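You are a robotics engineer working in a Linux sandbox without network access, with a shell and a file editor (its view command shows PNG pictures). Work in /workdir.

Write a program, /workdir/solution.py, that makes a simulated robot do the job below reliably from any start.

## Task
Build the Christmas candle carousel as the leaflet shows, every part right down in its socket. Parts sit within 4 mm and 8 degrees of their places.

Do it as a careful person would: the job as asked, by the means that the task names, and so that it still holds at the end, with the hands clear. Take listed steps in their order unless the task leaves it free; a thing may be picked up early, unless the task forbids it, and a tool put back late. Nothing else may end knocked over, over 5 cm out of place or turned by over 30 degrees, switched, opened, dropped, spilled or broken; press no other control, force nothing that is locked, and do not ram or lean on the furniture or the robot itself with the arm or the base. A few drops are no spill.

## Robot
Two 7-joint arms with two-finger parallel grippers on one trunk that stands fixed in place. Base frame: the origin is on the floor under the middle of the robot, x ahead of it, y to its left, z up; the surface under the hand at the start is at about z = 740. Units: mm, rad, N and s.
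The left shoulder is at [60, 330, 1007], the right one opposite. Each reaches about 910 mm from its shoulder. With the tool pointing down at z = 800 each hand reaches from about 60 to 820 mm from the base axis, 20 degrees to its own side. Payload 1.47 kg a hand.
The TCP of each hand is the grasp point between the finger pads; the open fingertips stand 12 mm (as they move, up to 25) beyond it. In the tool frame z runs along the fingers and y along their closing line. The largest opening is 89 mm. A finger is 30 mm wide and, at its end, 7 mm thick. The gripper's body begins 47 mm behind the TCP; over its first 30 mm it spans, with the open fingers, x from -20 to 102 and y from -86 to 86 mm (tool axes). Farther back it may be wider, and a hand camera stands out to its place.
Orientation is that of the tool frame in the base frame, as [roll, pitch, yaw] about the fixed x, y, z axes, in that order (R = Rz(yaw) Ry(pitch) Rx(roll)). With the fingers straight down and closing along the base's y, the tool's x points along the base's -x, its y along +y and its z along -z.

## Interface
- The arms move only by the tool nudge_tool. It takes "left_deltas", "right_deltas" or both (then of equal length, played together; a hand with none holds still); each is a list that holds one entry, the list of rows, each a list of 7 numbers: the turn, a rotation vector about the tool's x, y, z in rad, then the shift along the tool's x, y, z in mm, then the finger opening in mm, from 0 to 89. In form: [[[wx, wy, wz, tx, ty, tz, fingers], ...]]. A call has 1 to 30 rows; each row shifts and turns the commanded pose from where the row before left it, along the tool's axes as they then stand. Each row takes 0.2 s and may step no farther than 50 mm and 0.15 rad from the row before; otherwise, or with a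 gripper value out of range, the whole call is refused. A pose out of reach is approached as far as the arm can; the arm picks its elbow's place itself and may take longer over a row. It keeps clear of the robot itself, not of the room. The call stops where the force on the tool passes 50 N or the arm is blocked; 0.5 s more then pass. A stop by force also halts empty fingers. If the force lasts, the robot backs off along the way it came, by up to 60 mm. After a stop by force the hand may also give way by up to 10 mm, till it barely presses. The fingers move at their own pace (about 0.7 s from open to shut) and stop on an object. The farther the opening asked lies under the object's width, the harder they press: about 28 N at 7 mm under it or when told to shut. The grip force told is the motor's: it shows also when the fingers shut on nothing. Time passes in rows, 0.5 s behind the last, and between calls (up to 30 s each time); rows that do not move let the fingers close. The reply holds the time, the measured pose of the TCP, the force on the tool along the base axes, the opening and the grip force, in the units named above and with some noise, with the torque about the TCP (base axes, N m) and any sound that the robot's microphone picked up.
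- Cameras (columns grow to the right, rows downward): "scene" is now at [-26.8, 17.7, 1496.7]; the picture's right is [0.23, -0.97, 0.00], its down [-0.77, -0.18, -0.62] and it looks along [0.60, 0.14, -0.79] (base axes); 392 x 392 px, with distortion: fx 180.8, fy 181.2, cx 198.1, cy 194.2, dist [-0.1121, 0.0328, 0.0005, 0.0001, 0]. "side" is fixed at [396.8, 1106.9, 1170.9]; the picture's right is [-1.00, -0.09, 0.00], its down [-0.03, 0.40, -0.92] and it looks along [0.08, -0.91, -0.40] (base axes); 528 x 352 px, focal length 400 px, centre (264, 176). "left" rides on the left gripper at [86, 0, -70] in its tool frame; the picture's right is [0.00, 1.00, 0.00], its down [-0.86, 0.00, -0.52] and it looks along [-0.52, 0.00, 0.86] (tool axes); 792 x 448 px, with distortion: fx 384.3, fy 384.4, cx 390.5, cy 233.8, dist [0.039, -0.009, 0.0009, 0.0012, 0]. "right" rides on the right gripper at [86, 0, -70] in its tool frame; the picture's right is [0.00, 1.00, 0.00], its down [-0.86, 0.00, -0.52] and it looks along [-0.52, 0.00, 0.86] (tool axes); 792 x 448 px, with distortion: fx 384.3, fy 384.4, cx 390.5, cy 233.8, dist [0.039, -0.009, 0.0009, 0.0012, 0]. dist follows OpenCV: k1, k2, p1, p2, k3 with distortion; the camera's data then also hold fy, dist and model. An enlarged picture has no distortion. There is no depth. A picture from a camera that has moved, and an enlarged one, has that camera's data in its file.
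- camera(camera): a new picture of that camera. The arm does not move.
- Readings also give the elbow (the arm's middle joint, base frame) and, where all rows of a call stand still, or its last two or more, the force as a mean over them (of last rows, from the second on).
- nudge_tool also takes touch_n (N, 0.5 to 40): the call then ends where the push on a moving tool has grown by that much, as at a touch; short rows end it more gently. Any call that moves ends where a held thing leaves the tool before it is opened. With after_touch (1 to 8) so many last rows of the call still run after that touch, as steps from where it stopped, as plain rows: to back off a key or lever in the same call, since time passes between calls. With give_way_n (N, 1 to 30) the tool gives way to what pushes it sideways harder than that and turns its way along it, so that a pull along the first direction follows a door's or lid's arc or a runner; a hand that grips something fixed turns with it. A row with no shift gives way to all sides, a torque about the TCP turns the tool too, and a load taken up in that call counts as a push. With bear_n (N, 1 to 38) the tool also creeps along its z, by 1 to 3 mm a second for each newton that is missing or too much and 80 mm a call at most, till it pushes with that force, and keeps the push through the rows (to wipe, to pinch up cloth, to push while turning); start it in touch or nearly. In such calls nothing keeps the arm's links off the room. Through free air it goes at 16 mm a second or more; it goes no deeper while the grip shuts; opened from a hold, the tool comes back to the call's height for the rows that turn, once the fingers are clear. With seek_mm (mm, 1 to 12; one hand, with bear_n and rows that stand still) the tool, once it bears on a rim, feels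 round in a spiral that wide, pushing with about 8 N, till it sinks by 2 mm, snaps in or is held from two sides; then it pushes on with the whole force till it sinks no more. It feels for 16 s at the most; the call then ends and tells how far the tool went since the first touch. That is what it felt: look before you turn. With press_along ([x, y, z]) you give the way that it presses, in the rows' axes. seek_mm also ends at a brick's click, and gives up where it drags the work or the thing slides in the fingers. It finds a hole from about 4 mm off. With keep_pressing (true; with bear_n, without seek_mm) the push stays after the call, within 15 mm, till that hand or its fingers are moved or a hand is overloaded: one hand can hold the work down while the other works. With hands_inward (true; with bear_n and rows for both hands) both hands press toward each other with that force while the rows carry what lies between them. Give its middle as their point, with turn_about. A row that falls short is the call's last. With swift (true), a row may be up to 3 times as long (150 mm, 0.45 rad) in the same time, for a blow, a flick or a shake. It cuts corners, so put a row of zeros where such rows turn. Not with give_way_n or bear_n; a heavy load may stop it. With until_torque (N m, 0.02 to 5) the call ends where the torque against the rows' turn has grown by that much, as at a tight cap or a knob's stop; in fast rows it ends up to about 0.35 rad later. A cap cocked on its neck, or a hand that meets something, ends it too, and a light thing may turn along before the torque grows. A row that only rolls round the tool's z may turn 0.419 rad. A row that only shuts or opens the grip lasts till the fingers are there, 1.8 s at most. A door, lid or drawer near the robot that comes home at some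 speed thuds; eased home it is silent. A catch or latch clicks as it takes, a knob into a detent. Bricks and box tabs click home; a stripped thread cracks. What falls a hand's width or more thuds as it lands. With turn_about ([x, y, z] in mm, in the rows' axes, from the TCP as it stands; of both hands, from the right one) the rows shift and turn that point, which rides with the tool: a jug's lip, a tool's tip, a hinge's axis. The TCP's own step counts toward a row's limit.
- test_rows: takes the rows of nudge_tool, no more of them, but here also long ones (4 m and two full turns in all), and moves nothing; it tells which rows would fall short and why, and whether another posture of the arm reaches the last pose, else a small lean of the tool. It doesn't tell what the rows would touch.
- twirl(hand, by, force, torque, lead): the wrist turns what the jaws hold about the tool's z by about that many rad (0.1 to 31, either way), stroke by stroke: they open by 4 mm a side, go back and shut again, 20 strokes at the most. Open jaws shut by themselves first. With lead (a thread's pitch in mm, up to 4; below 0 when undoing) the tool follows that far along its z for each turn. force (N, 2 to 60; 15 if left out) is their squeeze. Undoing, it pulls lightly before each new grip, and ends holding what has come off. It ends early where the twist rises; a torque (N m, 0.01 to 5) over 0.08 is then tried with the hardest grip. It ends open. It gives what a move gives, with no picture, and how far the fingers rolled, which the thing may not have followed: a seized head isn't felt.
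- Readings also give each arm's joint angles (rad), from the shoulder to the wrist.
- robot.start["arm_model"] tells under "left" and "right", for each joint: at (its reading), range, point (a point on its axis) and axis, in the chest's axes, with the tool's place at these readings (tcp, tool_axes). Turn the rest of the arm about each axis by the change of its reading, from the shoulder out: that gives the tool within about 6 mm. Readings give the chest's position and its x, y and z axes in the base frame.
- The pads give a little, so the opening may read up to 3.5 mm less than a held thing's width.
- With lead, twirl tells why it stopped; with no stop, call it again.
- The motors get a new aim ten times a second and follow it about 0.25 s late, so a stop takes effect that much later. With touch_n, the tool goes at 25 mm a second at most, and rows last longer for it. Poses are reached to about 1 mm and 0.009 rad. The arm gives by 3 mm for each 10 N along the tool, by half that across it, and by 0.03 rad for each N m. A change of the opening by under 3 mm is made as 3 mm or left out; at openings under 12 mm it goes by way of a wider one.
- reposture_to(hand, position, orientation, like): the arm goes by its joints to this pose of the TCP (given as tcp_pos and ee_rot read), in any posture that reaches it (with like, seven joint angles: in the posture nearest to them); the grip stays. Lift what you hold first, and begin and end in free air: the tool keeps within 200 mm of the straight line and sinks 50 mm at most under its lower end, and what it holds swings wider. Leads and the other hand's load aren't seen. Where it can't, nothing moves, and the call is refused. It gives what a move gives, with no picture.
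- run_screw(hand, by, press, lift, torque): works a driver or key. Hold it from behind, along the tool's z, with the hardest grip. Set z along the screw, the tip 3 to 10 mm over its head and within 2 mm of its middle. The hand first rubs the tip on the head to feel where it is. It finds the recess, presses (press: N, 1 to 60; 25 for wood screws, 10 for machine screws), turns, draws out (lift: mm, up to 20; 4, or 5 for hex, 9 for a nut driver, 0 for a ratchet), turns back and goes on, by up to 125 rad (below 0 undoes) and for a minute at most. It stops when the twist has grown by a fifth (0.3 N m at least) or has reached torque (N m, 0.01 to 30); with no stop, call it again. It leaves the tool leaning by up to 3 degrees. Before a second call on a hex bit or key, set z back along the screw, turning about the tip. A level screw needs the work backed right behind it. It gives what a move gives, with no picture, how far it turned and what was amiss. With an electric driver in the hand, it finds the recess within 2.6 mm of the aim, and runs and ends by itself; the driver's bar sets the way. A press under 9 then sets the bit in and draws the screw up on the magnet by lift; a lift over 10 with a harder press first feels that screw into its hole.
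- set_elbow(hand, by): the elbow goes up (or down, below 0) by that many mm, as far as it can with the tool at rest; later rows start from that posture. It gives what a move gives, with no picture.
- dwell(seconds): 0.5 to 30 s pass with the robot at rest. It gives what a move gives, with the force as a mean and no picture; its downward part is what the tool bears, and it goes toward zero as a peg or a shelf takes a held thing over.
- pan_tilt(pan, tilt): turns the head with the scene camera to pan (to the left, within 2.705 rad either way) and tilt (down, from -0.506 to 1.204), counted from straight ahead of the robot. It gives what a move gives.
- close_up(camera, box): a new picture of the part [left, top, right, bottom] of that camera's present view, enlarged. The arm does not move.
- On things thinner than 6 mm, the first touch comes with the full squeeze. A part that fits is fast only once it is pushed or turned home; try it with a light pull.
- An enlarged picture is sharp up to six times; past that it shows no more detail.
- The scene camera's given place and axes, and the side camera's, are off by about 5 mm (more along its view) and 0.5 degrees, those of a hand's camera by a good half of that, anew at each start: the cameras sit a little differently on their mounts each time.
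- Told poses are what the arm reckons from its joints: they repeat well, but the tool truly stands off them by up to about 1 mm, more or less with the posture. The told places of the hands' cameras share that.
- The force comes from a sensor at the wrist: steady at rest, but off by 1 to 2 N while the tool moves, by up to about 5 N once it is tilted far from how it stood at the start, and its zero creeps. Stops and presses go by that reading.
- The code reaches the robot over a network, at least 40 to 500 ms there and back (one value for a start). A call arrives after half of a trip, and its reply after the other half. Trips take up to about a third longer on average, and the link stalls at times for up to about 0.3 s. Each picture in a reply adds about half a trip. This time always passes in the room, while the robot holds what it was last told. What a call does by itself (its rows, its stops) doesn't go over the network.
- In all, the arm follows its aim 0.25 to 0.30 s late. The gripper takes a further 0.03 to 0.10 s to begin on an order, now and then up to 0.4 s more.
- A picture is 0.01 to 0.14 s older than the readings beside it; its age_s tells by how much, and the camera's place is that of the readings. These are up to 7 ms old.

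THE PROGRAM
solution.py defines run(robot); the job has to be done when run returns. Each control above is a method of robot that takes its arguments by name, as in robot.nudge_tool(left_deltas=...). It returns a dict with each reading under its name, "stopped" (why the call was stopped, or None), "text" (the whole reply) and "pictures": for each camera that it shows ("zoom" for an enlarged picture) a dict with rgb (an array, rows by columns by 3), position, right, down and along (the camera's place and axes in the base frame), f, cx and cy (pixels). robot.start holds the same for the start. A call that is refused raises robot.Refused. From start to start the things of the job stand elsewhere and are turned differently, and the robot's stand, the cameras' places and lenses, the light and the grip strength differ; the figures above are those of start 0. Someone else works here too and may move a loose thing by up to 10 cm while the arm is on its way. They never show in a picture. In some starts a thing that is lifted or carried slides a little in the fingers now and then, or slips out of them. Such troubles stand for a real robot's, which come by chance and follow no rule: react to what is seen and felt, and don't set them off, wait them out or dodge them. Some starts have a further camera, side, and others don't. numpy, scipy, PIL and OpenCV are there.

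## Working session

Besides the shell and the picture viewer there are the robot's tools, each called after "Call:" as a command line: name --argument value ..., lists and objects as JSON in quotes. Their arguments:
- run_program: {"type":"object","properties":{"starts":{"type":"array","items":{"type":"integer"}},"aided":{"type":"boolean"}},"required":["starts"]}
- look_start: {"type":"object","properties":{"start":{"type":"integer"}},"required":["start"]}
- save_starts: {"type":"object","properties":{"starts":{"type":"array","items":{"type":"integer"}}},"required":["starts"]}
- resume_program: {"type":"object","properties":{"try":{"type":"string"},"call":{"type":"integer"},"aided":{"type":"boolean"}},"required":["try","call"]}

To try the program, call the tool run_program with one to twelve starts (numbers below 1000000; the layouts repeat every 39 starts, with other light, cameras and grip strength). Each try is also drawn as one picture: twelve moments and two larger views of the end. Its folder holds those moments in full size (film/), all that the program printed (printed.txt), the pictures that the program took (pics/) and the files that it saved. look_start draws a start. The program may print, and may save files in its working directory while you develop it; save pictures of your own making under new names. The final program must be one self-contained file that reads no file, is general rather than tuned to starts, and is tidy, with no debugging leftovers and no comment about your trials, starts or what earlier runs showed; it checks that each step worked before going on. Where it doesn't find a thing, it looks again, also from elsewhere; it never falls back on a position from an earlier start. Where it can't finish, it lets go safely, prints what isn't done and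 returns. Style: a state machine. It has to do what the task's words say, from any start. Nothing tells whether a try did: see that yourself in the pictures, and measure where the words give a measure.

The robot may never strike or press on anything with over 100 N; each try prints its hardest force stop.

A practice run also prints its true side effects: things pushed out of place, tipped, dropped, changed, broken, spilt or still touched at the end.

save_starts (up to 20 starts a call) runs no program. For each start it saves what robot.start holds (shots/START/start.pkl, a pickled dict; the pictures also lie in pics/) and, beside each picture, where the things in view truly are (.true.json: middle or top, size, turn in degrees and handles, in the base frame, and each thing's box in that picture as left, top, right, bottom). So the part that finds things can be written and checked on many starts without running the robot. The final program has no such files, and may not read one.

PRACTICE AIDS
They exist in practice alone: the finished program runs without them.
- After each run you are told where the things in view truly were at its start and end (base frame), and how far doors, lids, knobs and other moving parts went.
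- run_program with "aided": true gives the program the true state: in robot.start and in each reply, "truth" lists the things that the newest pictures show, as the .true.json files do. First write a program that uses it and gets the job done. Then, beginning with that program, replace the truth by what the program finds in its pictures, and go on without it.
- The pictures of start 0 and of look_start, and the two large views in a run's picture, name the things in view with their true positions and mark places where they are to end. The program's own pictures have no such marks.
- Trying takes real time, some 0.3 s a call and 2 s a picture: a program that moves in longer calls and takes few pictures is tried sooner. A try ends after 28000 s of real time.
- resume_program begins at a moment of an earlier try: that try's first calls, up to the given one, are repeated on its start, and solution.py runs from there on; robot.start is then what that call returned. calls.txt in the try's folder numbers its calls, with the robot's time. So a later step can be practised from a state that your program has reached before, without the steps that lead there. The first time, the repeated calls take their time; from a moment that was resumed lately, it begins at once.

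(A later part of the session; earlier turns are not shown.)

Call:
run_program --starts '[54,74,59,41,58,76,47,56,45,48,70,63]'

```text
start 54: the program ran to its end; ended at 2156 s after 1153 calls; force stops 0; side effects: none; picture: runs/025_start54/film.png
truly, at the start (base frame, mm): carousel base middle [663.0, 93.0, 761.0], turned -91.0 degrees; carousel post middle [790.0, 370.0, 814.0], turned -112.0 degrees; small red candle middle [745.0, 388.0, 783.0], turned -112.0 degrees; carousel post middle [772.0, 327.0, 814.0], turned -112.0 degrees; small red candle middle [728.0, 345.0, 783.0], turned -112.0 degrees; carousel post middle [755.0, 285.0, 814.0], turned -112.0 degrees; small red candle middle [710.0, 303.0, 783.0], turned -112.0 degrees; carousel post middle [737.0, 242.0, 814.0], turned -112.0 degrees; small red candle middle [693.0, 260.0, 783.0], turned -112.0 degrees; carousel turntable middle [538.0, 291.0, 832.0], turned -60.0 degrees; little fir tree middle [486.0, 152.0, 769.0], turned -50.0 degrees; little fir tree middle [525.0, -196.0, 769.0], turned 79.0 degrees; little fir tree middle [457.0, -166.0, 769.0], turned -104.0 degrees; carousel cross middle [686.0, 545.0, 746.0], turned 31.0 degrees; carousel hub middle [517.0, -342.0, 750.0], turned 56.0 degrees; carousel vane middle [895.0, -110.0, 746.0], turned 35.0 degrees
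truly, at the end (base frame, mm): carousel base middle [579.0, 65.0, 761.0], turned -102.0 degrees; carousel post middle [617.0, 8.0, 829.0], turned -101.0 degrees; small red candle middle [496.0, 83.0, 798.0], turned 176.0 degrees; carousel post middle [637.0, 103.0, 829.0], turned 109.0 degrees; small red candle middle [662.0, 48.0, 798.0], turned 159.0 degrees; carousel post middle [521.0, 28.0, 829.0], turned -173.0 degrees; small red candle middle [562.0, -18.0, 798.0], turned 71.0 degrees; carousel post middle [541.0, 123.0, 829.0], turned -134.0 degrees; small red candle middle [596.0, 148.0, 798.0], turned 26.0 degrees; carousel turntable middle [580.0, 65.0, 852.0], turned -86.0 degrees; little fir tree middle [562.0, 91.0, 820.0], turned -52.0 degrees; little fir tree middle [611.0, 68.0, 819.0], turned -94.0 degrees; little fir tree middle [566.0, 37.0, 820.0], turned 127.0 degrees; carousel cross middle [580.0, 65.0, 890.0], turned -102.0 degrees; carousel hub middle [581.0, 65.0, 941.0], turned 50.0 degrees; carousel vane middle [650.0, 53.0, 945.0], turned -10.0 degrees
[563] PICK: the fingers did not shut on the vane at [834, -245, 746]
[664] PICK: the fingers did not shut on the vane at [566, -91, 747]
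[716] RELEASE: the vane at [581, -308, 759] is not where it was
[782] PICK: the fingers did not shut on the vane at [568, -91, 747]
[827] PICK: the fingers did not shut on the vane at [576, -87, 746]
[869] PICK: the fingers did not shut on the vane at [578, -86, 746]
[911] PICK: the fingers did not shut on the vane at [582, -85, 746]
[959] PICK: the fingers did not shut on the vane at [581, -86, 746]
[1012] PICK: the fingers did not shut on the vane at [580, -86, 747]
[1056] PICK: the fingers did not shut on the vane at [582, -86, 746]
[1098] PICK: the fingers did not shut on the vane at [585, -86, 746]
[1144] PICK: the fingers did not shut on the vane at [584, -87, 746]
[1153] Not done, still to be built in: 1 x vane

start 74: the program ran to its end; ended at 2349 s after 1087 calls; force stops 0; side effects: none; picture: runs/025_start74/film.png
truly, at the start (base frame, mm): carousel base middle [647.0, 119.0, 761.0], turned -80.0 degrees; carousel post middle [758.0, 411.0, 814.0], turned -95.0 degrees; small red candle middle [710.0, 415.0, 783.0], turned -95.0 degrees; carousel post middle [754.0, 365.0, 814.0], turned -95.0 degrees; small red candle middle [707.0, 369.0, 783.0], turned -95.0 degrees; carousel post middle [751.0, 319.0, 814.0], turned -95.0 degrees; small red candle middle [703.0, 323.0, 783.0], turned -95.0 degrees; carousel post middle [747.0, 274.0, 814.0], turned -95.0 degrees; small red candle middle [699.0, 277.0, 783.0], turned -95.0 degrees; carousel turntable middle [771.0, 534.0, 832.0], turned 97.0 degrees; little fir tree middle [508.0, -93.0, 769.0], turned 44.0 degrees; little fir tree middle [453.0, 50.0, 769.0], turned 99.0 degrees; little fir tree middle [507.0, -285.0, 769.0], turned 5.0 degrees; carousel cross middle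 [558.0, 460.0, 746.0], turned 107.0 degrees; carousel hub middle [500.0, -374.0, 750.0], turned -4.0 degrees; carousel vane middle [909.0, -180.0, 746.0], turned 74.0 degrees
truly, at the end (base frame, mm): carousel base middle [592.0, 113.0, 761.0], turned -82.0 degrees; carousel post middle [550.0, 58.0, 829.0], turned -112.0 degrees; small red candle middle [508.0, 102.0, 798.0], turned 162.0 degrees; carousel post middle [647.0, 71.0, 829.0], turned -67.0 degrees; small red candle middle [677.0, 124.0, 798.0], turned -151.0 degrees; carousel post middle [635.0, 168.0, 829.0], turned 22.0 degrees; small red candle middle [604.0, 29.0, 798.0], turned 124.0 degrees; carousel post middle [538.0, 155.0, 829.0], turned -116.0 degrees; small red candle middle [581.0, 197.0, 798.0], turned 71.0 degrees; carousel turntable middle [592.0, 113.0, 852.0], turned 52.0 degrees; little fir tree middle [588.0, 82.0, 820.0], turned 47.0 degrees; little fir tree middle [622.0, 126.0, 820.0], turned 165.0 degrees; little fir tree middle [568.0, 132.0, 819.0], turned 142.0 degrees; carousel cross middle [593.0, 113.0, 890.0], turned 7.0 degrees; carousel hub middle [592.0, 114.0, 941.0], turned -7.0 degrees; carousel vane middle [660.0, 106.0, 954.0], turned -7.0 degrees
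[448] PICK: the vane at [636, -60, 748] is not where it was
[570] RELEASE: the vane at [548, 58, 952] is not where it was
[675] PICK: the fingers did not shut on the vane at [763, -266, 747]
[715] PICK: the fingers did not shut on the vane at [583, -260, 747]
[856] CHOOSE: no hand can take a vane to its seat
[885] CHOOSE: no hand can take a vane to its seat
[913] CHOOSE: no hand can take a vane to its seat
[942] CHOOSE: no hand can take a vane to its seat
[969] CHOOSE: no hand can take a vane to its seat
[999] CHOOSE: no hand can take a vane to its seat
[1028] CHOOSE: no hand can take a vane to its seat
[1055] CHOOSE: no hand can take a vane to its seat
[1086] CHOOSE: no hand can take a post to its seat
[1087] Not done, still to be built in: 1 x post, 1 x vane

start 59: the program ran to its end; ended at 2290 s after 1033 calls; force stops 0; side effects: none; picture: runs/025_start59/film.png
truly, at the start (base frame, mm): carousel base middle [732.0, 194.0, 761.0], turned -88.0 degrees; carousel post middle [733.0, 495.0, 814.0], turned -77.0 degrees; small red candle middle [686.0, 484.0, 783.0], turned -77.0 degrees; carousel post middle [743.0, 451.0, 814.0], turned -77.0 degrees; small red candle middle [696.0, 440.0, 783.0], turned -77.0 degrees; carousel post middle [754.0, 406.0, 814.0], turned -77.0 degrees; small red candle middle [707.0, 395.0, 783.0], turned -77.0 degrees; carousel post middle [764.0, 361.0, 814.0], turned -77.0 degrees; small red candle middle [717.0, 350.0, 783.0], turned -77.0 degrees; carousel turntable middle [537.0, 421.0, 837.0], turned -94.0 degrees; little fir tree middle [500.0, 277.0, 769.0], turned -22.0 degrees; little fir tree middle [528.0, 150.0, 769.0], turned -67.0 degrees; little fir tree middle [532.0, 56.0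, 769.0], turned 129.0 degrees; carousel cross middle [625.0, 670.0, 746.0], turned 133.0 degrees; carousel hub middle [644.0, -163.0, 750.0], turned -166.0 degrees; carousel vane middle [653.0, 21.0, 746.0], turned 37.0 degrees
truly, at the end (base frame, mm): carousel base middle [629.0, 236.0, 761.0], turned -84.0 degrees; carousel post middle [576.0, 280.0, 829.0], turned -100.0 degrees; small red candle middle [621.0, 321.0, 798.0], turned -69.0 degrees; carousel post middle [683.0, 192.0, 829.0], turned -37.0 degrees; small red candle middle [545.0, 228.0, 798.0], turned 38.0 degrees; carousel post middle [673.0, 290.0, 829.0], turned -173.0 degrees; small red candle middle [638.0, 152.0, 798.0], turned -97.0 degrees; carousel post middle [585.0, 183.0, 829.0], turned -69.0 degrees; small red candle middle [714.0, 245.0, 798.0], turned -160.0 degrees; carousel turntable middle [629.0, 236.0, 852.0], turned -111.0 degrees; little fir tree middle [605.0, 217.0, 819.0], turned 113.0 degrees; little fir tree middle [658.0, 225.0, 820.0], turned 19.0 degrees; little fir tree middle [624.0, 267.0, 820.0], turned -100.0 degrees; carousel cross middle [630.0, 236.0, 890.0], turned 6.0 degrees; carousel hub middle [628.0, 236.0, 941.0], turned -111.0 degrees; carousel vane middle [671.0, 182.0, 954.0], turned -51.0 degrees
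[501] INSERT: the vane does not find its seat
[686] PICK: the vane at [520, 104, 746] is not where it was
[730] PICK: the vane is not to be seen in the hand
[802] CHOOSE: no hand can take a vane to its seat
[831] CHOOSE: no hand can take a vane to its seat
[860] CHOOSE: no hand can take a vane to its seat
[889] CHOOSE: no hand can take a vane to its seat
[916] CHOOSE: no hand can take a vane to its seat
[946] CHOOSE: no hand can take a vane to its seat
[975] CHOOSE: no hand can take a vane to its seat
[1002] CHOOSE: no hand can take a vane to its seat
[1032] CHOOSE: no hand can take a vane to its seat
[1033] Not done, still to be built in: 1 x vane

start 41: the program ran to its end; ended at 1688 s after 895 calls; force stops 0; side effects: none; picture: runs/025_start41/film.png
truly, at the start (base frame, mm): carousel base middle [509.0, 14.0, 761.0], turned -81.0 degrees; carousel post middle [650.0, 322.0, 814.0], turned -88.0 degrees; small red candle middle [602.0, 320.0, 783.0], turned -88.0 degrees; carousel post middle [652.0, 276.0, 814.0], turned -88.0 degrees; small red candle middle [604.0, 274.0, 783.0], turned -88.0 degrees; carousel post middle [653.0, 230.0, 814.0], turned -88.0 degrees; small red candle middle [605.0, 228.0, 783.0], turned -88.0 degrees; carousel post middle [655.0, 184.0, 814.0], turned -88.0 degrees; small red candle middle [607.0, 182.0, 783.0], turned -88.0 degrees; carousel turntable middle [716.0, 443.0, 832.0], turned 85.0 degrees; little fir tree middle [352.0, 10.0, 769.0], turned 130.0 degrees; little fir tree middle [407.0, -155.0, 769.0], turned -49.0 degrees; little fir tree middle [422.0, -208.0, 769.0], turned -142.0 degrees; carousel cross middle [465.0, 365.0, 746.0], turned 57.0 degrees; carousel hub middle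 [369.0, -319.0, 750.0], turned 179.0 degrees; carousel vane middle [452.0, -316.0, 746.0], turned -110.0 degrees
truly, at the end (base frame, mm): carousel base middle [509.0, 14.0, 761.0], turned -81.0 degrees; carousel post middle [469.0, -42.0, 829.0], turned -68.0 degrees; small red candle middle [425.0, 1.0, 798.0], turned 97.0 degrees; carousel post middle [453.0, 54.0, 829.0], turned -142.0 degrees; small red candle middle [523.0, -69.0, 798.0], turned -93.0 degrees; carousel post middle [549.0, 70.0, 829.0], turned -21.0 degrees; small red candle middle [496.0, 98.0, 798.0], turned 18.0 degrees; carousel post middle [565.0, -26.0, 829.0], turned -70.0 degrees; small red candle middle [593.0, 28.0, 798.0], turned -28.0 degrees; carousel turntable middle [509.0, 13.0, 852.0], turned 40.0 degrees; little fir tree middle [489.0, 37.0, 820.0], turned -154.0 degrees; little fir tree middle [499.0, -16.0, 819.0], turned -61.0 degrees; little fir tree middle [540.0, 20.0, 820.0], turned 9.0 degrees; carousel cross middle [509.0, 14.0, 890.0], turned 9.0 degrees; carousel hub middle [510.0, 12.0, 941.0], turned -140.0 degrees; carousel vane middle [452.0, -316.0, 746.0], turned -110.0 degrees
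[528] PICK: the vane at [417, -423, 746] is not where it was
[582] RELEASE: the vane at [445, 35, 954] is not where it was
[624] PICK: the vane at [381, 5, 747] is not where it was
[658] CHOOSE: no hand can take a vane to its seat
[693] PICK: the vane at [390, 12, 746] is not where it was
[778] PICK: the vane at [380, 4, 746] is not where it was
[812] CHOOSE: no hand can take a vane to its seat
[848] PICK: the vane at [381, 2, 745] is not where it was
[889] PICK: the vane at [380, 3, 745] is not where it was
[895] Not done, still to be built in: 2 x vane

start 58: the program ran to its end; ended at 1871 s after 894 calls; force stops 0; side effects: none; picture: runs/025_start58/film.png
truly, at the start (base frame, mm): carousel base middle [652.0, 41.0, 761.0], turned -94.0 degrees; carousel post middle [752.0, 396.0, 814.0], turned -70.0 degrees; small red candle middle [707.0, 380.0, 783.0], turned -70.0 degrees; carousel post middle [768.0, 352.0, 814.0], turned -70.0 degrees; small red candle middle [723.0, 336.0, 783.0], turned -70.0 degrees; carousel post middle [783.0, 309.0, 814.0], turned -70.0 degrees; small red candle middle [738.0, 293.0, 783.0], turned -70.0 degrees; carousel post middle [799.0, 266.0, 814.0], turned -70.0 degrees; small red candle middle [753.0, 250.0, 783.0], turned -70.0 degrees; carousel turntable middle [615.0, 323.0, 823.0], turned -2.0 degrees; little fir tree middle [469.0, -308.0, 769.0], turned 74.0 degrees; little fir tree middle [462.0, -261.0, 769.0], turned 83.0 degrees; little fir tree middle [501.0, 89.0, 769.0], turned 178.0 degrees; carousel cross middle [576.0, 469.0, 746.0], turned 82.0 degrees; carousel hub middle [488.0, -394.0, 750.0], turned 97.0 degrees; carousel vane middle [484.0, -63.0, 746.0], turned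 -82.0 degrees
truly, at the end (base frame, mm): carousel base middle [629.0, 137.0, 761.0], turned -94.0 degrees; carousel post middle [681.0, 181.0, 829.0], turned -125.0 degrees; small red candle middle [634.0, 222.0, 798.0], turned 84.0 degrees; carousel post middle [578.0, 89.0, 829.0], turned -49.0 degrees; small red candle middle [544.0, 143.0, 798.0], turned 29.0 degrees; carousel post middle [583.0, 186.0, 829.0], turned -93.0 degrees; small red candle middle [714.0, 132.0, 798.0], turned -44.0 degrees; carousel post middle [675.0, 83.0, 829.0], turned 39.0 degrees; small red candle middle [623.0, 53.0, 798.0], turned 70.0 degrees; carousel turntable middle [630.0, 133.0, 852.0], turned -34.0 degrees; little fir tree middle [599.0, 137.0, 820.0], turned -108.0 degrees; little fir tree middle [647.0, 161.0, 820.0], turned 65.0 degrees; little fir tree middle [643.0, 107.0, 818.0], turned 178.0 degrees; carousel cross middle [630.0, 132.0, 890.0], turned -3.0 degrees; carousel hub middle [632.0, 129.0, 941.0], turned 100.0 degrees; carousel vane middle [697.0, 104.0, 945.0], turned -20.0 degrees
[562] PICK: the fingers did not shut on the vane at [772, -348, 746]
[620] RELEASE: the hub at [631, 130, 940] does not sit right
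[660] PICK: the fingers met something over the hub at [630, 129, 939]
[699] PICK: the fingers met something over the hub at [632, 130, 939]
[739] PICK: the fingers met something over the hub at [632, 129, 940]
[781] PICK: the fingers met something over the hub at [633, 129, 940]
[812] CHOOSE: no hand can take a tree to its seat
[849] PICK: the fingers met something over the hub at [632, 129, 940]
[889] PICK: the fingers met something over the hub at [632, 129, 940]
[894] Not done, still to be built in: 1 x hub, 6 x vane

start 76: the program ran to its end; ended at 1235 s after 677 calls; force stops 0; side effects: none; picture: runs/025_start76/film.png
truly, at the start (base frame, mm): carousel base middle [573.0, 64.0, 761.0], turned -99.0 degrees; carousel post middle [660.0, 406.0, 814.0], turned -92.0 degrees; small red candle middle [612.0, 407.0, 783.0], turned -92.0 degrees; carousel post middle [659.0, 360.0, 814.0], turned -92.0 degrees; small red candle middle [611.0, 361.0, 783.0], turned -92.0 degrees; carousel post middle [658.0, 314.0, 814.0], turned -92.0 degrees; small red candle middle [610.0, 316.0, 783.0], turned -92.0 degrees; carousel post middle [657.0, 268.0, 814.0], turned -92.0 degrees; small red candle middle [609.0, 270.0, 783.0], turned -92.0 degrees; carousel turntable middle [523.0, 229.0, 823.0], turned 88.0 degrees; little fir tree middle [410.0, 42.0, 769.0], turned 79.0 degrees; little fir tree middle [418.0, -137.0, 769.0], turned -68.0 degrees; little fir tree middle [440.0, -376.0, 769.0], turned -97.0 degrees; carousel cross middle [489.0, 477.0, 746.0], turned 105.0 degrees; carousel hub middle [471.0, -304.0, 750.0], turned -51.0 degrees; carousel vane middle [561.0, -119.0, 762.0], turned 90.0 degrees
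truly, at the end (base frame, mm): carousel base middle [573.0, 64.0, 761.0], turned -99.0 degrees; carousel post middle [630.0, 104.0, 829.0], turned -158.0 degrees; small red candle middle [657.0, 50.0, 798.0], turned -173.0 degrees; carousel post middle [533.0, 120.0, 829.0], turned -102.0 degrees; small red candle middle [587.0, 148.0, 798.0], turned -5.0 degrees; carousel post middle [517.0, 24.0, 829.0], turned 2.0 degrees; small red candle middle [559.0, -19.0, 798.0], turned 94.0 degrees; carousel post middle [613.0, 8.0, 829.0], turned -55.0 degrees; small red candle middle [489.0, 78.0, 798.0], turned 75.0 degrees; carousel turntable middle [573.0, 64.0, 852.0], turned 78.0 degrees; little fir tree middle [582.0, 34.0, 820.0], turned 33.0 degrees; little fir tree middle [593.0, 88.0, 820.0], turned 73.0 degrees; little fir tree middle [543.0, 70.0, 819.0], turned 80.0 degrees; carousel cross middle [573.0, 64.0, 890.0], turned -9.0 degrees; carousel hub middle [572.0, 64.0, 941.0], turned -23.0 degrees; carousel vane middle [508.0, 91.0, 950.0], turned 157.0 degrees
[677] The carousel is built.

start 47: the program ran to its end; ended at 937 s after 481 calls; force stops 0; side effects: none; picture: runs/025_start47/film.png
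truly, at the start (base frame, mm): carousel base middle [698.0, 68.0, 761.0], turned -94.0 degrees; carousel post middle [776.0, 450.0, 814.0], turned -100.0 degrees; small red candle middle [728.0, 458.0, 783.0], turned -100.0 degrees; carousel post middle [768.0, 404.0, 814.0], turned -100.0 degrees; small red candle middle [721.0, 412.0, 783.0], turned -100.0 degrees; carousel post middle [760.0, 359.0, 814.0], turned -100.0 degrees; small red candle middle [713.0, 367.0, 783.0], turned -100.0 degrees; carousel post middle [752.0, 314.0, 814.0], turned -100.0 degrees; small red candle middle [705.0, 322.0, 783.0], turned -100.0 degrees; carousel turntable middle [508.0, 192.0, 832.0], turned 70.0 degrees; little fir tree middle [845.0, -4.0, 769.0], turned 65.0 degrees; little fir tree middle [499.0, -341.0, 769.0], turned 88.0 degrees; little fir tree middle [519.0, -9.0, 769.0], turned 19.0 degrees; carousel cross middle [589.0, 524.0, 746.0], turned -2.0 degrees; carousel hub middle [564.0, -251.0, 750.0], turned 14.0 degrees; carousel vane middle [523.0, -130.0, 746.0], turned -133.0 degrees
truly, at the end (base frame, mm): carousel base middle [631.0, 76.0, 761.0], turned -99.0 degrees; carousel post middle [776.0, 450.0, 814.0], turned -100.0 degrees; small red candle middle [728.0, 458.0, 783.0], turned -100.0 degrees; carousel post middle [768.0, 404.0, 814.0], turned -100.0 degrees; small red candle middle [721.0, 412.0, 783.0], turned -100.0 degrees; carousel post middle [760.0, 359.0, 814.0], turned -100.0 degrees; small red candle middle [713.0, 367.0, 783.0], turned -100.0 degrees; carousel post middle [752.0, 314.0, 814.0], turned -100.0 degrees; small red candle middle [705.0, 322.0, 783.0], turned -100.0 degrees; carousel turntable middle [634.0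, 74.0, 852.0], turned 51.0 degrees; little fir tree middle [565.0, 109.0, 772.0], turned 93.0 degrees; little fir tree middle [627.0, 44.0, 819.0], turned -5.0 degrees; little fir tree middle [661.0, 85.0, 819.0], turned 104.0 degrees; carousel cross middle [589.0, 524.0, 746.0], turned -2.0 degrees; carousel hub middle [564.0, -251.0, 750.0], turned 14.0 degrees; carousel vane middle [523.0, -130.0, 746.0], turned -133.0 degrees
[169] PICK: the tree at [845, -3, 770] is not where it was
[204] PICK: the tree at [845, -4, 770] is not where it was
[280] RELEASE: the tree at [607, 94, 820] is not where it was
[311] CHOOSE: no hand can take a tree to its seat
[338] CHOOSE: no hand can take a tree to its seat
[368] CHOOSE: no hand can take a tree to its seat
[396] CHOOSE: no hand can take a tree to its seat
[448] CHOOSE: no hand can take a tree to its seat
[480] CHOOSE: no hand can take a tree to its seat
[481] Not done, still to be built in: 1 x tree, 4 x post, 1 x cross, 4 x candle, 1 x hub, 6 x vane

start 56: the program ran to its end; ended at 1893 s after 967 calls; force stops 0; side effects: none; picture: runs/025_start56/film.png
truly, at the start (base frame, mm): carousel base middle [662.0, 104.0, 761.0], turned -81.0 degrees; carousel post middle [771.0, 391.0, 814.0], turned -123.0 degrees; small red candle middle [731.0, 417.0, 783.0], turned -123.0 degrees; carousel post middle [746.0, 352.0, 814.0], turned -123.0 degrees; small red candle middle [706.0, 378.0, 783.0], turned -123.0 degrees; carousel post middle [721.0, 313.0, 814.0], turned -123.0 degrees; small red candle middle [681.0, 339.0, 783.0], turned -123.0 degrees; carousel post middle [696.0, 275.0, 814.0], turned -123.0 degrees; small red candle middle [656.0, 301.0, 783.0], turned -123.0 degrees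; carousel turntable middle [526.0, 292.0, 837.0], turned -90.0 degrees; little fir tree middle [491.0, -127.0, 769.0], turned 141.0 degrees; little fir tree middle [492.0, 108.0, 769.0], turned -158.0 degrees; little fir tree middle [872.0, -199.0, 769.0], turned 148.0 degrees; carousel cross middle [520.0, 448.0, 746.0], turned -100.0 degrees; carousel hub middle [484.0, -271.0, 750.0], turned 35.0 degrees; carousel vane middle [625.0, -95.0, 762.0], turned 89.0 degrees
truly, at the end (base frame, mm): carousel base middle [613.0, 155.0, 761.0], turned -80.0 degrees; carousel post middle [652.0, 212.0, 829.0], turned 158.0 degrees; small red candle middle [529.0, 140.0, 798.0], turned 166.0 degrees; carousel post middle [670.0, 116.0, 829.0], turned 174.0 degrees; small red candle middle [598.0, 239.0, 798.0], turned -96.0 degrees; carousel post middle [573.0, 99.0, 829.0], turned -169.0 degrees; small red candle middle [627.0, 72.0, 798.0], turned 110.0 degrees; carousel post middle [556.0, 195.0, 829.0], turned -154.0 degrees; small red candle middle [696.0, 170.0, 798.0], turned -143.0 degrees; carousel turntable middle [612.0, 155.0, 852.0], turned -107.0 degrees; little fir tree middle [589.0, 134.0, 819.0], turned 129.0 degrees; little fir tree middle [605.0, 186.0, 819.0], turned 93.0 degrees; little fir tree middle [642.0, 146.0, 820.0], turned -155.0 degrees; carousel cross middle [613.0, 156.0, 890.0], turned -169.0 degrees; carousel hub middle [611.0, 155.0, 941.0], turned 72.0 degrees; carousel vane middle [656.0, 103.0, 954.0], turned -48.0 degrees
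[566] RELEASE: the vane at [589, 91, 955] is not where it was
[595] SURVEY: not found: vane
[738] CHOOSE: no hand can take a vane to its seat
[767] SURVEY: not found: vane
[795] CHOOSE: no hand can take a vane to its seat
[824] CHOOSE: no hand can take a vane to its seat
[850] CHOOSE: no hand can take a vane to its seat
[880] CHOOSE: no hand can take a vane to its seat
[909] CHOOSE: no hand can take a vane to its seat
[936] CHOOSE: no hand can take a vane to its seat
[966] CHOOSE: no hand can take a vane to its seat
[967] Not done, still to be built in: 1 x vane

start 45: the program ran to its end; ended at 1273 s after 738 calls; force stops 0; side effects: none; picture: runs/025_start45/film.png
truly, at the start (base frame, mm): carousel base middle [675.0, 107.0, 761.0], turned -177.0 degrees; carousel post middle [751.0, 434.0, 814.0], turned -83.0 degrees; small red candle middle [703.0, 428.0, 783.0], turned -83.0 degrees; carousel post middle [756.0, 388.0, 814.0], turned -83.0 degrees; small red candle middle [708.0, 383.0, 783.0], turned -83.0 degrees; carousel post middle [761.0, 343.0, 814.0], turned -83.0 degrees; small red candle middle [714.0, 337.0, 783.0], turned -83.0 degrees; carousel post middle [767.0, 297.0, 814.0], turned -83.0 degrees; small red candle middle [719.0, 291.0, 783.0], turned -83.0 degrees; carousel turntable middle [471.0, 261.0, 832.0], turned -81.0 degrees; little fir tree middle [686.0, -38.0, 769.0], turned 91.0 degrees; little fir tree middle [533.0, -161.0, 769.0], turned 99.0 degrees; little fir tree middle [638.0, -287.0, 769.0], turned -66.0 degrees; carousel cross middle [581.0, 521.0, 746.0], turned 139.0 degrees; carousel hub middle [455.0, -148.0, 750.0], turned -15.0 degrees; carousel vane middle [475.0, 112.0, 746.0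], turned 103.0 degrees
truly, at the end (base frame, mm): carousel base middle [614.0, 151.0, 761.0], turned -168.0 degrees; carousel post middle [652.0, 209.0, 829.0], turned -136.0 degrees; small red candle middle [530.0, 133.0, 798.0], turned 161.0 degrees; carousel post middle [672.0, 113.0, 829.0], turned -45.0 degrees; small red candle middle [632.0, 68.0, 798.0], turned -92.0 degrees; carousel post middle [556.0, 188.0, 829.0], turned -91.0 degrees; small red candle middle [697.0, 169.0, 798.0], turned 0.0 degrees; carousel post middle [576.0, 93.0, 829.0], turned -31.0 degrees; small red candle middle [596.0, 234.0, 798.0], turned -74.0 degrees; carousel turntable middle [613.0, 150.0, 852.0], turned -93.0 degrees; little fir tree middle [600.0, 178.0, 820.0], turned 19.0 degrees; little fir tree middle [645.0, 149.0, 820.0], turned 73.0 degrees; little fir tree middle [597.0, 124.0, 819.0], turned 148.0 degrees; carousel cross middle [614.0, 150.0, 890.0], turned 102.0 degrees; carousel hub middle [613.0, 150.0, 941.0], turned 13.0 degrees; carousel vane middle [660.0, 99.0, 951.0], turned -47.0 degrees
[738] The carousel is built.

start 48: the program ran to its end; ended at 1604 s after 809 calls; force stops 0; side effects: none; picture: runs/025_start48/film.png
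truly, at the start (base frame, mm): carousel base middle [479.0, 196.0, 761.0], turned -75.0 degrees; carousel post middle [596.0, 502.0, 814.0], turned -91.0 degrees; small red candle middle [548.0, 503.0, 783.0], turned -91.0 degrees; carousel post middle [595.0, 456.0, 814.0], turned -91.0 degrees; small red candle middle [547.0, 457.0, 783.0], turned -91.0 degrees; carousel post middle [594.0, 410.0, 814.0], turned -91.0 degrees; small red candle middle [546.0, 411.0, 783.0], turned -91.0 degrees; carousel post middle [593.0, 364.0, 814.0], turned -91.0 degrees; small red candle middle [545.0, 365.0, 783.0], turned -91.0 degrees; carousel turntable middle [743.0, 519.0, 832.0], turned -69.0 degrees; little fir tree middle [527.0, -225.0, 769.0], turned 131.0 degrees; little fir tree middle [307.0, 50.0, 769.0], turned 28.0 degrees; little fir tree middle [306.0, 127.0, 769.0], turned 47.0 degrees; carousel cross middle [428.0, 524.0, 746.0], turned 99.0 degrees; carousel hub middle [372.0, -95.0, 750.0], turned -31.0 degrees; carousel vane middle [456.0, -256.0, 746.0], turned -116.0 degrees
truly, at the end (base frame, mm): carousel base middle [479.0, 196.0, 761.0], turned -75.0 degrees; carousel post middle [539.0, 162.0, 829.0], turned -178.0 degrees; small red candle middle [458.0, 278.0, 798.0], turned 6.0 degrees; carousel post middle [514.0, 256.0, 829.0], turned -163.0 degrees; small red candle middle [502.0, 114.0, 798.0], turned 111.0 degrees; carousel post middle [419.0, 231.0, 829.0], turned -106.0 degrees; small red candle middle [561.0, 218.0, 798.0], turned -154.0 degrees; carousel post middle [445.0, 137.0, 829.0], turned 123.0 degrees; small red candle middle [397.0, 174.0, 798.0], turned 113.0 degrees; carousel turntable middle [480.0, 196.0, 852.0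], turned -106.0 degrees; little fir tree middle [472.0, 227.0, 820.0], turned 155.0 degrees; little fir tree middle [457.0, 174.0, 820.0], turned -55.0 degrees; little fir tree middle [510.0, 187.0, 819.0], turned 72.0 degrees; carousel cross middle [480.0, 196.0, 890.0], turned 15.0 degrees; carousel hub middle [481.0, 195.0, 941.0], turned 1.0 degrees; carousel vane middle [517.0, 135.0, 946.0], turned -59.0 degrees
[578] CHOOSE: no hand can take a vane to its seat
[607] CHOOSE: no hand can take a vane to its seat
[636] CHOOSE: no hand can take a vane to its seat
[665] CHOOSE: no hand can take a vane to its seat
[692] CHOOSE: no hand can take a vane to its seat
[722] CHOOSE: no hand can take a vane to its seat
[751] CHOOSE: no hand can take a vane to its seat
[778] CHOOSE: no hand can take a vane to its seat
[808] CHOOSE: no hand can take a vane to its seat
[809] Not done, still to be built in: 1 x vane

start 70: the program ran to its end; ended at 1348 s after 756 calls; force stops 0; side effects: none; picture: runs/025_start70/film.png
truly, at the start (base frame, mm): carousel base middle [468.0, -47.0, 761.0], turned -17.0 degrees; carousel post middle [558.0, 300.0, 814.0], turned -94.0 degrees; small red candle middle [510.0, 304.0, 783.0], turned -94.0 degrees; carousel post middle [554.0, 254.0, 814.0], turned -94.0 degrees; small red candle middle [506.0, 258.0, 783.0], turned -94.0 degrees; carousel post middle [551.0, 209.0, 814.0], turned -94.0 degrees; small red candle middle [503.0, 212.0, 783.0], turned -94.0 degrees; carousel post middle [547.0, 163.0, 814.0], turned -94.0 degrees; small red candle middle [499.0, 166.0, 783.0], turned -94.0 degrees; carousel turntable middle [286.0, 146.0, 832.0], turned -89.0 degrees; little fir tree middle [322.0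, -428.0, 769.0], turned 66.0 degrees; little fir tree middle [255.0, -9.0, 769.0], turned -39.0 degrees; little fir tree middle [281.0, -319.0, 769.0], turned 63.0 degrees; carousel cross middle [318.0, 324.0, 746.0], turned -179.0 degrees; carousel hub middle [296.0, -520.0, 750.0], turned 33.0 degrees; carousel vane middle [427.0, -319.0, 762.0], turned 95.0 degrees
truly, at the end (base frame, mm): carousel base middle [468.0, -47.0, 761.0], turned -17.0 degrees; carousel post middle [501.0, -108.0, 829.0], turned 106.0 degrees; small red candle middle [386.0, -22.0, 798.0], turned 6.0 degrees; carousel post middle [407.0, -80.0, 829.0], turned -123.0 degrees; small red candle middle [443.0, -128.0, 798.0], turned 172.0 degrees; carousel post middle [435.0, 14.0, 829.0], turned -66.0 degrees; small red candle middle [492.0, 35.0, 798.0], turned 65.0 degrees; carousel post middle [529.0, -14.0, 829.0], turned -47.0 degrees; small red candle middle [549.0, -72.0, 798.0], turned -49.0 degrees; carousel turntable middle [467.0, -48.0, 852.0], turned -118.0 degrees; little fir tree middle [495.0, -62.0, 820.0], turned 58.0 degrees; little fir tree middle [466.0, -16.0, 820.0], turned 1.0 degrees; little fir tree middle [441.0, -64.0, 819.0], turned -111.0 degrees; carousel cross middle [468.0, -48.0, 890.0], turned 163.0 degrees; carousel hub middle [466.0, -49.0, 941.0], turned 103.0 degrees; carousel vane middle [450.0, 19.0, 952.0], turned 103.0 degrees
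[232] PICK: the fingers met something over the cross at [317, 325, 744]
[597] INSERT: the hub at [466, -49, 939] is not where it was
[628] INSERT: the hub at [466, -48, 940] is not where it was
[756] The carousel is built.

start 63: the program ran to its end; ended at 1832 s after 967 calls; force stops 0; side effects: none; picture: runs/025_start63/film.png
truly, at the start (base frame, mm): carousel base middle [393.0, 64.0, 761.0], turned 171.0 degrees; carousel post middle [604.0, 358.0, 814.0], turned -68.0 degrees; small red candle middle [559.0, 340.0, 783.0], turned -68.0 degrees; carousel post middle [621.0, 315.0, 814.0], turned -68.0 degrees; small red candle middle [576.0, 297.0, 783.0], turned -68.0 degrees; carousel post middle [638.0, 272.0, 814.0], turned -68.0 degrees; small red candle middle [593.0, 255.0, 783.0], turned -68.0 degrees; carousel post middle [655.0, 230.0, 814.0], turned -68.0 degrees; small red candle middle [610.0, 212.0, 783.0], turned -68.0 degrees; carousel turntable middle [576.0, 456.0, 832.0], turned 90.0 degrees; little fir tree middle [399.0, -91.0, 769.0], turned -177.0 degrees; little fir tree middle [321.0, -120.0, 769.0], turned -130.0 degrees; little fir tree middle [399.0, -413.0, 769.0], turned -49.0 degrees; carousel cross middle [407.0, 412.0, 746.0], turned 10.0 degrees; carousel hub middle [381.0, -226.0, 750.0], turned -102.0 degrees; carousel vane middle [463.0, -161.0, 762.0], turned 90.0 degrees
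truly, at the end (base frame, mm): carousel base middle [393.0, 64.0, 761.0], turned 171.0 degrees; carousel post middle [434.0, 8.0, 829.0], turned -60.0 degrees; small red candle middle [380.0, -20.0, 798.0], turned -118.0 degrees; carousel post middle [337.0, 23.0, 829.0], turned -70.0 degrees; small red candle middle [309.0, 77.0, 798.0], turned 119.0 degrees; carousel post middle [448.0, 105.0, 829.0], turned -42.0 degrees; small red candle middle [406.0, 148.0, 798.0], turned 61.0 degrees; carousel post middle [352.0, 119.0, 829.0], turned -100.0 degrees; small red candle middle [477.0, 51.0, 798.0], turned -22.0 degrees; carousel turntable middle [394.0, 63.0, 852.0], turned 38.0 degrees; little fir tree middle [381.0, 35.0, 820.0], turned 125.0 degrees; little fir tree middle [425.0, 68.0, 819.0], turned -159.0 degrees; little fir tree middle [375.0, 88.0, 820.0], turned 95.0 degrees; carousel cross middle [393.0, 63.0, 890.0], turned -99.0 degrees; carousel hub middle [395.0, 63.0, 941.0], turned -67.0 degrees; carousel vane middle [327.0, 72.0, 956.0], turned 173.0 degrees
[590] CARRY: the vane has slipped from the right hand
[648] RELEASE: the vane at [368, 128, 951] is not where it was
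[691] PICK: the fingers did not shut on the vane at [697, -75, 746]
[764] PICK: the fingers did not shut on the vane at [701, -76, 746]
[793] CHOOSE: no hand can take a post to its seat
[834] PICK: the fingers did not shut on the vane at [705, -80, 746]
[878] PICK: the fingers did not shut on the vane at [709, -79, 745]
[918] PICK: the fingers did not shut on the vane at [712, -80, 746]
[962] PICK: the fingers did not shut on the vane at [718, -82, 745]
[967] Not done, still to be built in: 2 x vane
```

View /workdir/runs/025_start76/film.png

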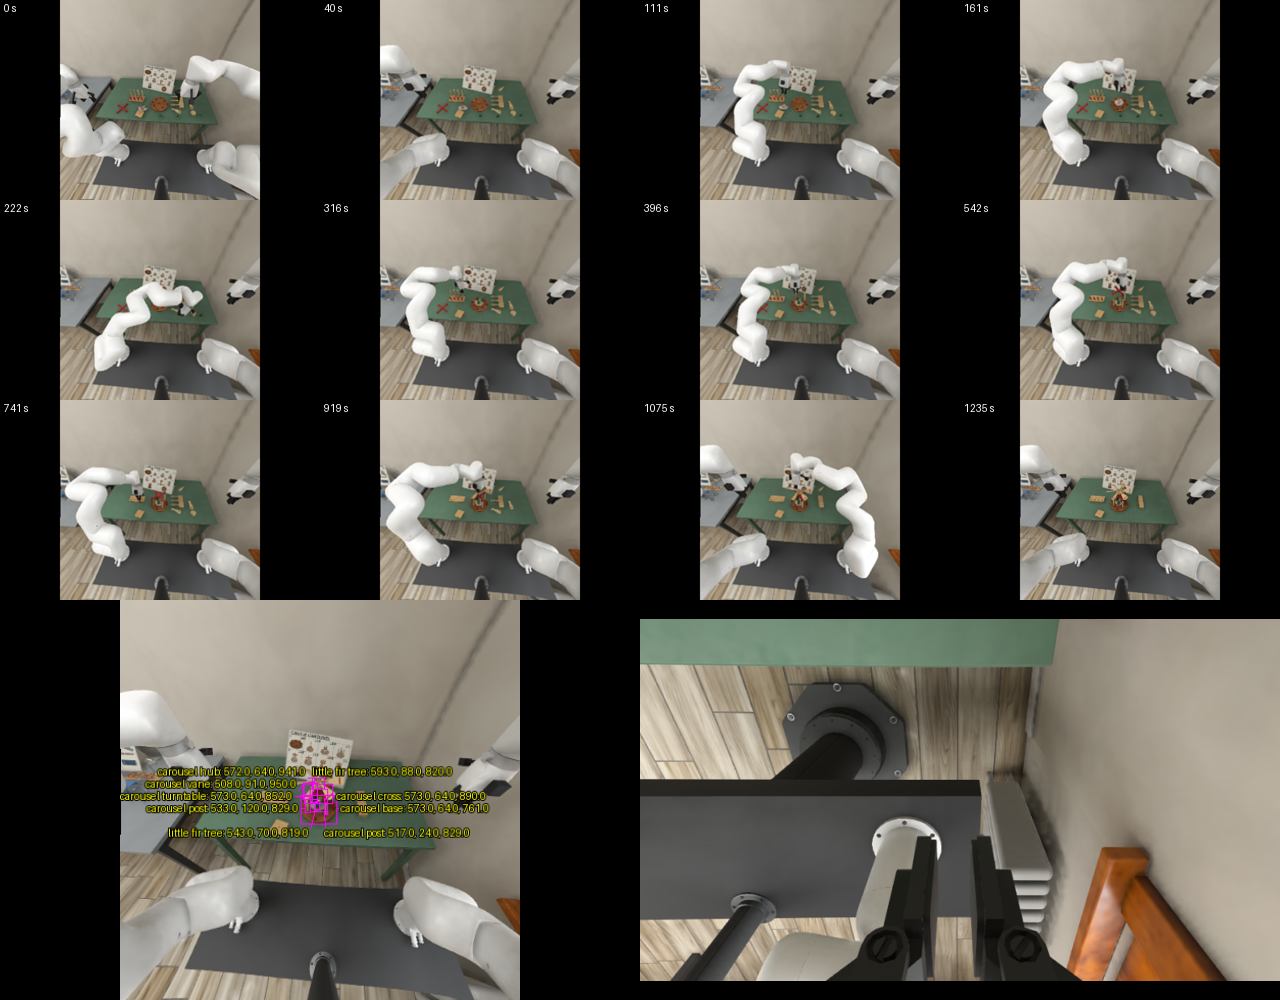

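```bash
cd /workdir && cat > nv.sh <<'E'
#!/bin/bash
# nv.sh RUN a b : notes between calls a and b
awk -v a=$2 -v b=$3 '/^\[[0-9]+\]/{c=substr($1,2)+0} c>=a&&c<=b' runs/$1/notes.txt | grep -v -e travel -e settle -e ' miss ' -e 'found base' | cut -c1-${4:-150}
E
chmod +x nv.sh; for r in runs/025_*; do echo $r; grep -h 'plan vane' $r/notes.txt | sed 's/   plan vane at//' | tr '\n' ';' | cut -c1-900; echo; done
```

```text
runs/025_start41
 [639, -219, 762] right  lean 10 cost 3.3; [552, -191, 746] right  lean 20 cost 3.5; [723, -379, 746] right  lean -20 cost 4.7; [557, -454, 745] right  lean 0 cost 3.6; [417, -423, 746] right  lean 0 cost 3.9; [410, -518, 743] right  lean 0 cost 4.6; [381, 5, 747] left  lean 0 cost 3.7; [390, 12, 746] right  lean 0 cost 4.0; [497, 80, 958] left  lean 20 cost 2.8; [380, 4, 746] right  lean 0 cost 5.0; [381, 2, 745] left  lean 0 cost 5.7; [380, 3, 745] right  lean 30 cost 5.8;

runs/025_start45
 [674, -203, 763] right  lean 20 cost 3.3; [544, -338, 745] left  lean -10 cost 3.1; [556, -47, 747] right  lean 30 cost 5.4; [475, 112, 747] left  lean -10 cost 4.3; [738, -68, 763] right relay lean -10 cost 6.5; [494, -29, 746] left  lean 0 cost 3.5; [873, -162, 745] right relay lean 30 cost 10.0; [494, -222, 746] left  lean 0 cost 3.6;

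runs/025_start47

runs/025_start48
 [526, -29, 763] left  lean 10 cost 3.1; [417, 13, 746] right  lean -20 cost 4.6; [685, -52, 747] right  lean 30 cost 4.6; [455, -256, 746] right  lean 0 cost 4.2; [331, -232, 747] left relay lean 0 cost 6.1; [464, -235, 744] left  lean 0 cost 3.7;

runs/025_start54
 [675, -252, 762] right  lean 10 cost 3.2; [675, -119, 763] right  lean 0 cost 3.7; [609, -284, 746] right  lean 0 cost 4.5; [833, -245, 746] right relay lean 30 cost 7.9; [834, -247, 747] right relay lean 10 cost 8.2; [484, -200, 746] left  lean 0 cost 3.4; [565, -91, 746] right relay lean 30 cost 8.6; [895, -111, 747] right relay lean -30 cost 9.2; [572, -305, 747] right  lean 0 cost 4.0; [568, -92, 747] right relay lean 0 cost 8.7; [576, -86, 745] right relay lean 30 cost 9.4; [578, -87, 746] right relay lean -20 cost 10.5; [581, -85, 747] right relay lean 0 cost 10.6; [581, -86, 746] left relay lean 0 cost 11.1; [580, -87, 747] right relay lean 30 cost 11.9; [582, -85, 746] right relay lean -20 cost 13.4; [584, -86, 746] right relay lean 0 cost 13.9; [583, -87, 747] left relay lean 0 cost 13.2;

runs/025_start56
 [685, -230, 764] right  lean 20 cost 3.2; [752, -98, 763] right  lean -20 cost 6.7; [688, -97, 763] left  lean 30 cost 4.9; [624, -96, 763] left  lean 10 cost 3.7; [461, -61, 746] left  lean 0 cost 3.3; [589, -316, 747] right relay lean -10 cost 5.1; [460, 52, 746] left  lean 0 cost 3.8;

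runs/025_start58
 [670, -159, 762] right  lean 20 cost 3.4; [485, -62, 745] left  lean 0 cost 4.7; [578, -370, 746] right  lean 30 cost 4.6; [771, -347, 746] right relay lean -20 cost 6.2;

runs/025_start59
 [519, -109, 746] left  lean -10 cost 3.0; [799, 37, 747] left  lean 30 cost 4.1; [654, 22, 745] left  lean 0 cost 4.0; [562, -296, 746] right relay lean -10 cost 5.0; [521, 103, 746] left  lean 0 cost 3.7; [778, -187, 744] right relay lean -10 cost 5.4; [520, 104, 746] left  lean 0 cost 4.1; [915, -168, 744] right relay lean -10 cost 9.2; [544, -75, 746] left  lean 0 cost 3.7;

runs/025_start63
 [462, -162, 761] left  lean 10 cost 3.2; [462, -294, 761] right  lean 10 cost 3.5; [526, -161, 762] left  lean 10 cost 3.4; [568, -401, 744] right  lean 0 cost 3.8; [766, -236, 745] right  lean 0 cost 4.1; [587, -138, 742] left  lean 0 cost 6.1; [697, -75, 746] right relay lean 0 cost 7.4; [700, -76, 746] left relay lean -10 cost 8.0; [704, -79, 745] right relay lean -20 cost 8.4; [709, -79, 744] right relay lean 30 cost 9.1; [710, -81, 745] right relay lean 10 cost 9.4; [718, -81, 745] left relay lean -30 cost 10.0;

runs/025_start70
 [554, -308, 761] right  lean 10 cost 3.2; [427, -319, 761] right  lean 10 cost 3.4; [491, -313, 761] right  lean 10 cost 3.4; [502, -446, 761] right  lean 0 cost 4.9; [748, -322, 745] right  lean 0 cost 5.5; [358, -277, 745] right  lean 0 cost 4.9; [281, 49, 745] right relay lean -10 cost 5.2; [390, 301, 744] left  lean 0 cost 3.5;

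runs/025_start74
 [636, -60, 748] right  lean 10 cost 2.6; [620, -387, 747] right  lean -20 cost 4.4; [909, -180, 746] right  lean -20 cost 5.8; [556, -54, 743] right  lean 0 cost 5.5; [803, 76, 746] right relay lean -30 cost 5.8; [497, -117, 746] left  lean 0 cost 3.6; [763, -267, 747] right relay lean -10 cost 8.6; [582, -261, 747] right relay lean -10 cost 8.4; [767, -266, 746] right relay lean 20 cost 9.3; [472, -210, 746] left  lean 0 cost 3.4; [585, -261, 747] right relay lean 20 cost 9.7; [495, -260, 746] left  lean 0 cost 3.4;

runs/025_start76
 [690, -119, 762] right  lean 10 cost 3.1; [561, -119, 760] left  lean 10 cost 3.1; [625, -118, 761] left  lean 10 cost 4.1; [494, -125, 744] right  lean 0 cost 4.3; [583, -295, 745] right  lean 0 cost 3.7; [863, -216, 748] right  lean 0 cost 4.6;
```

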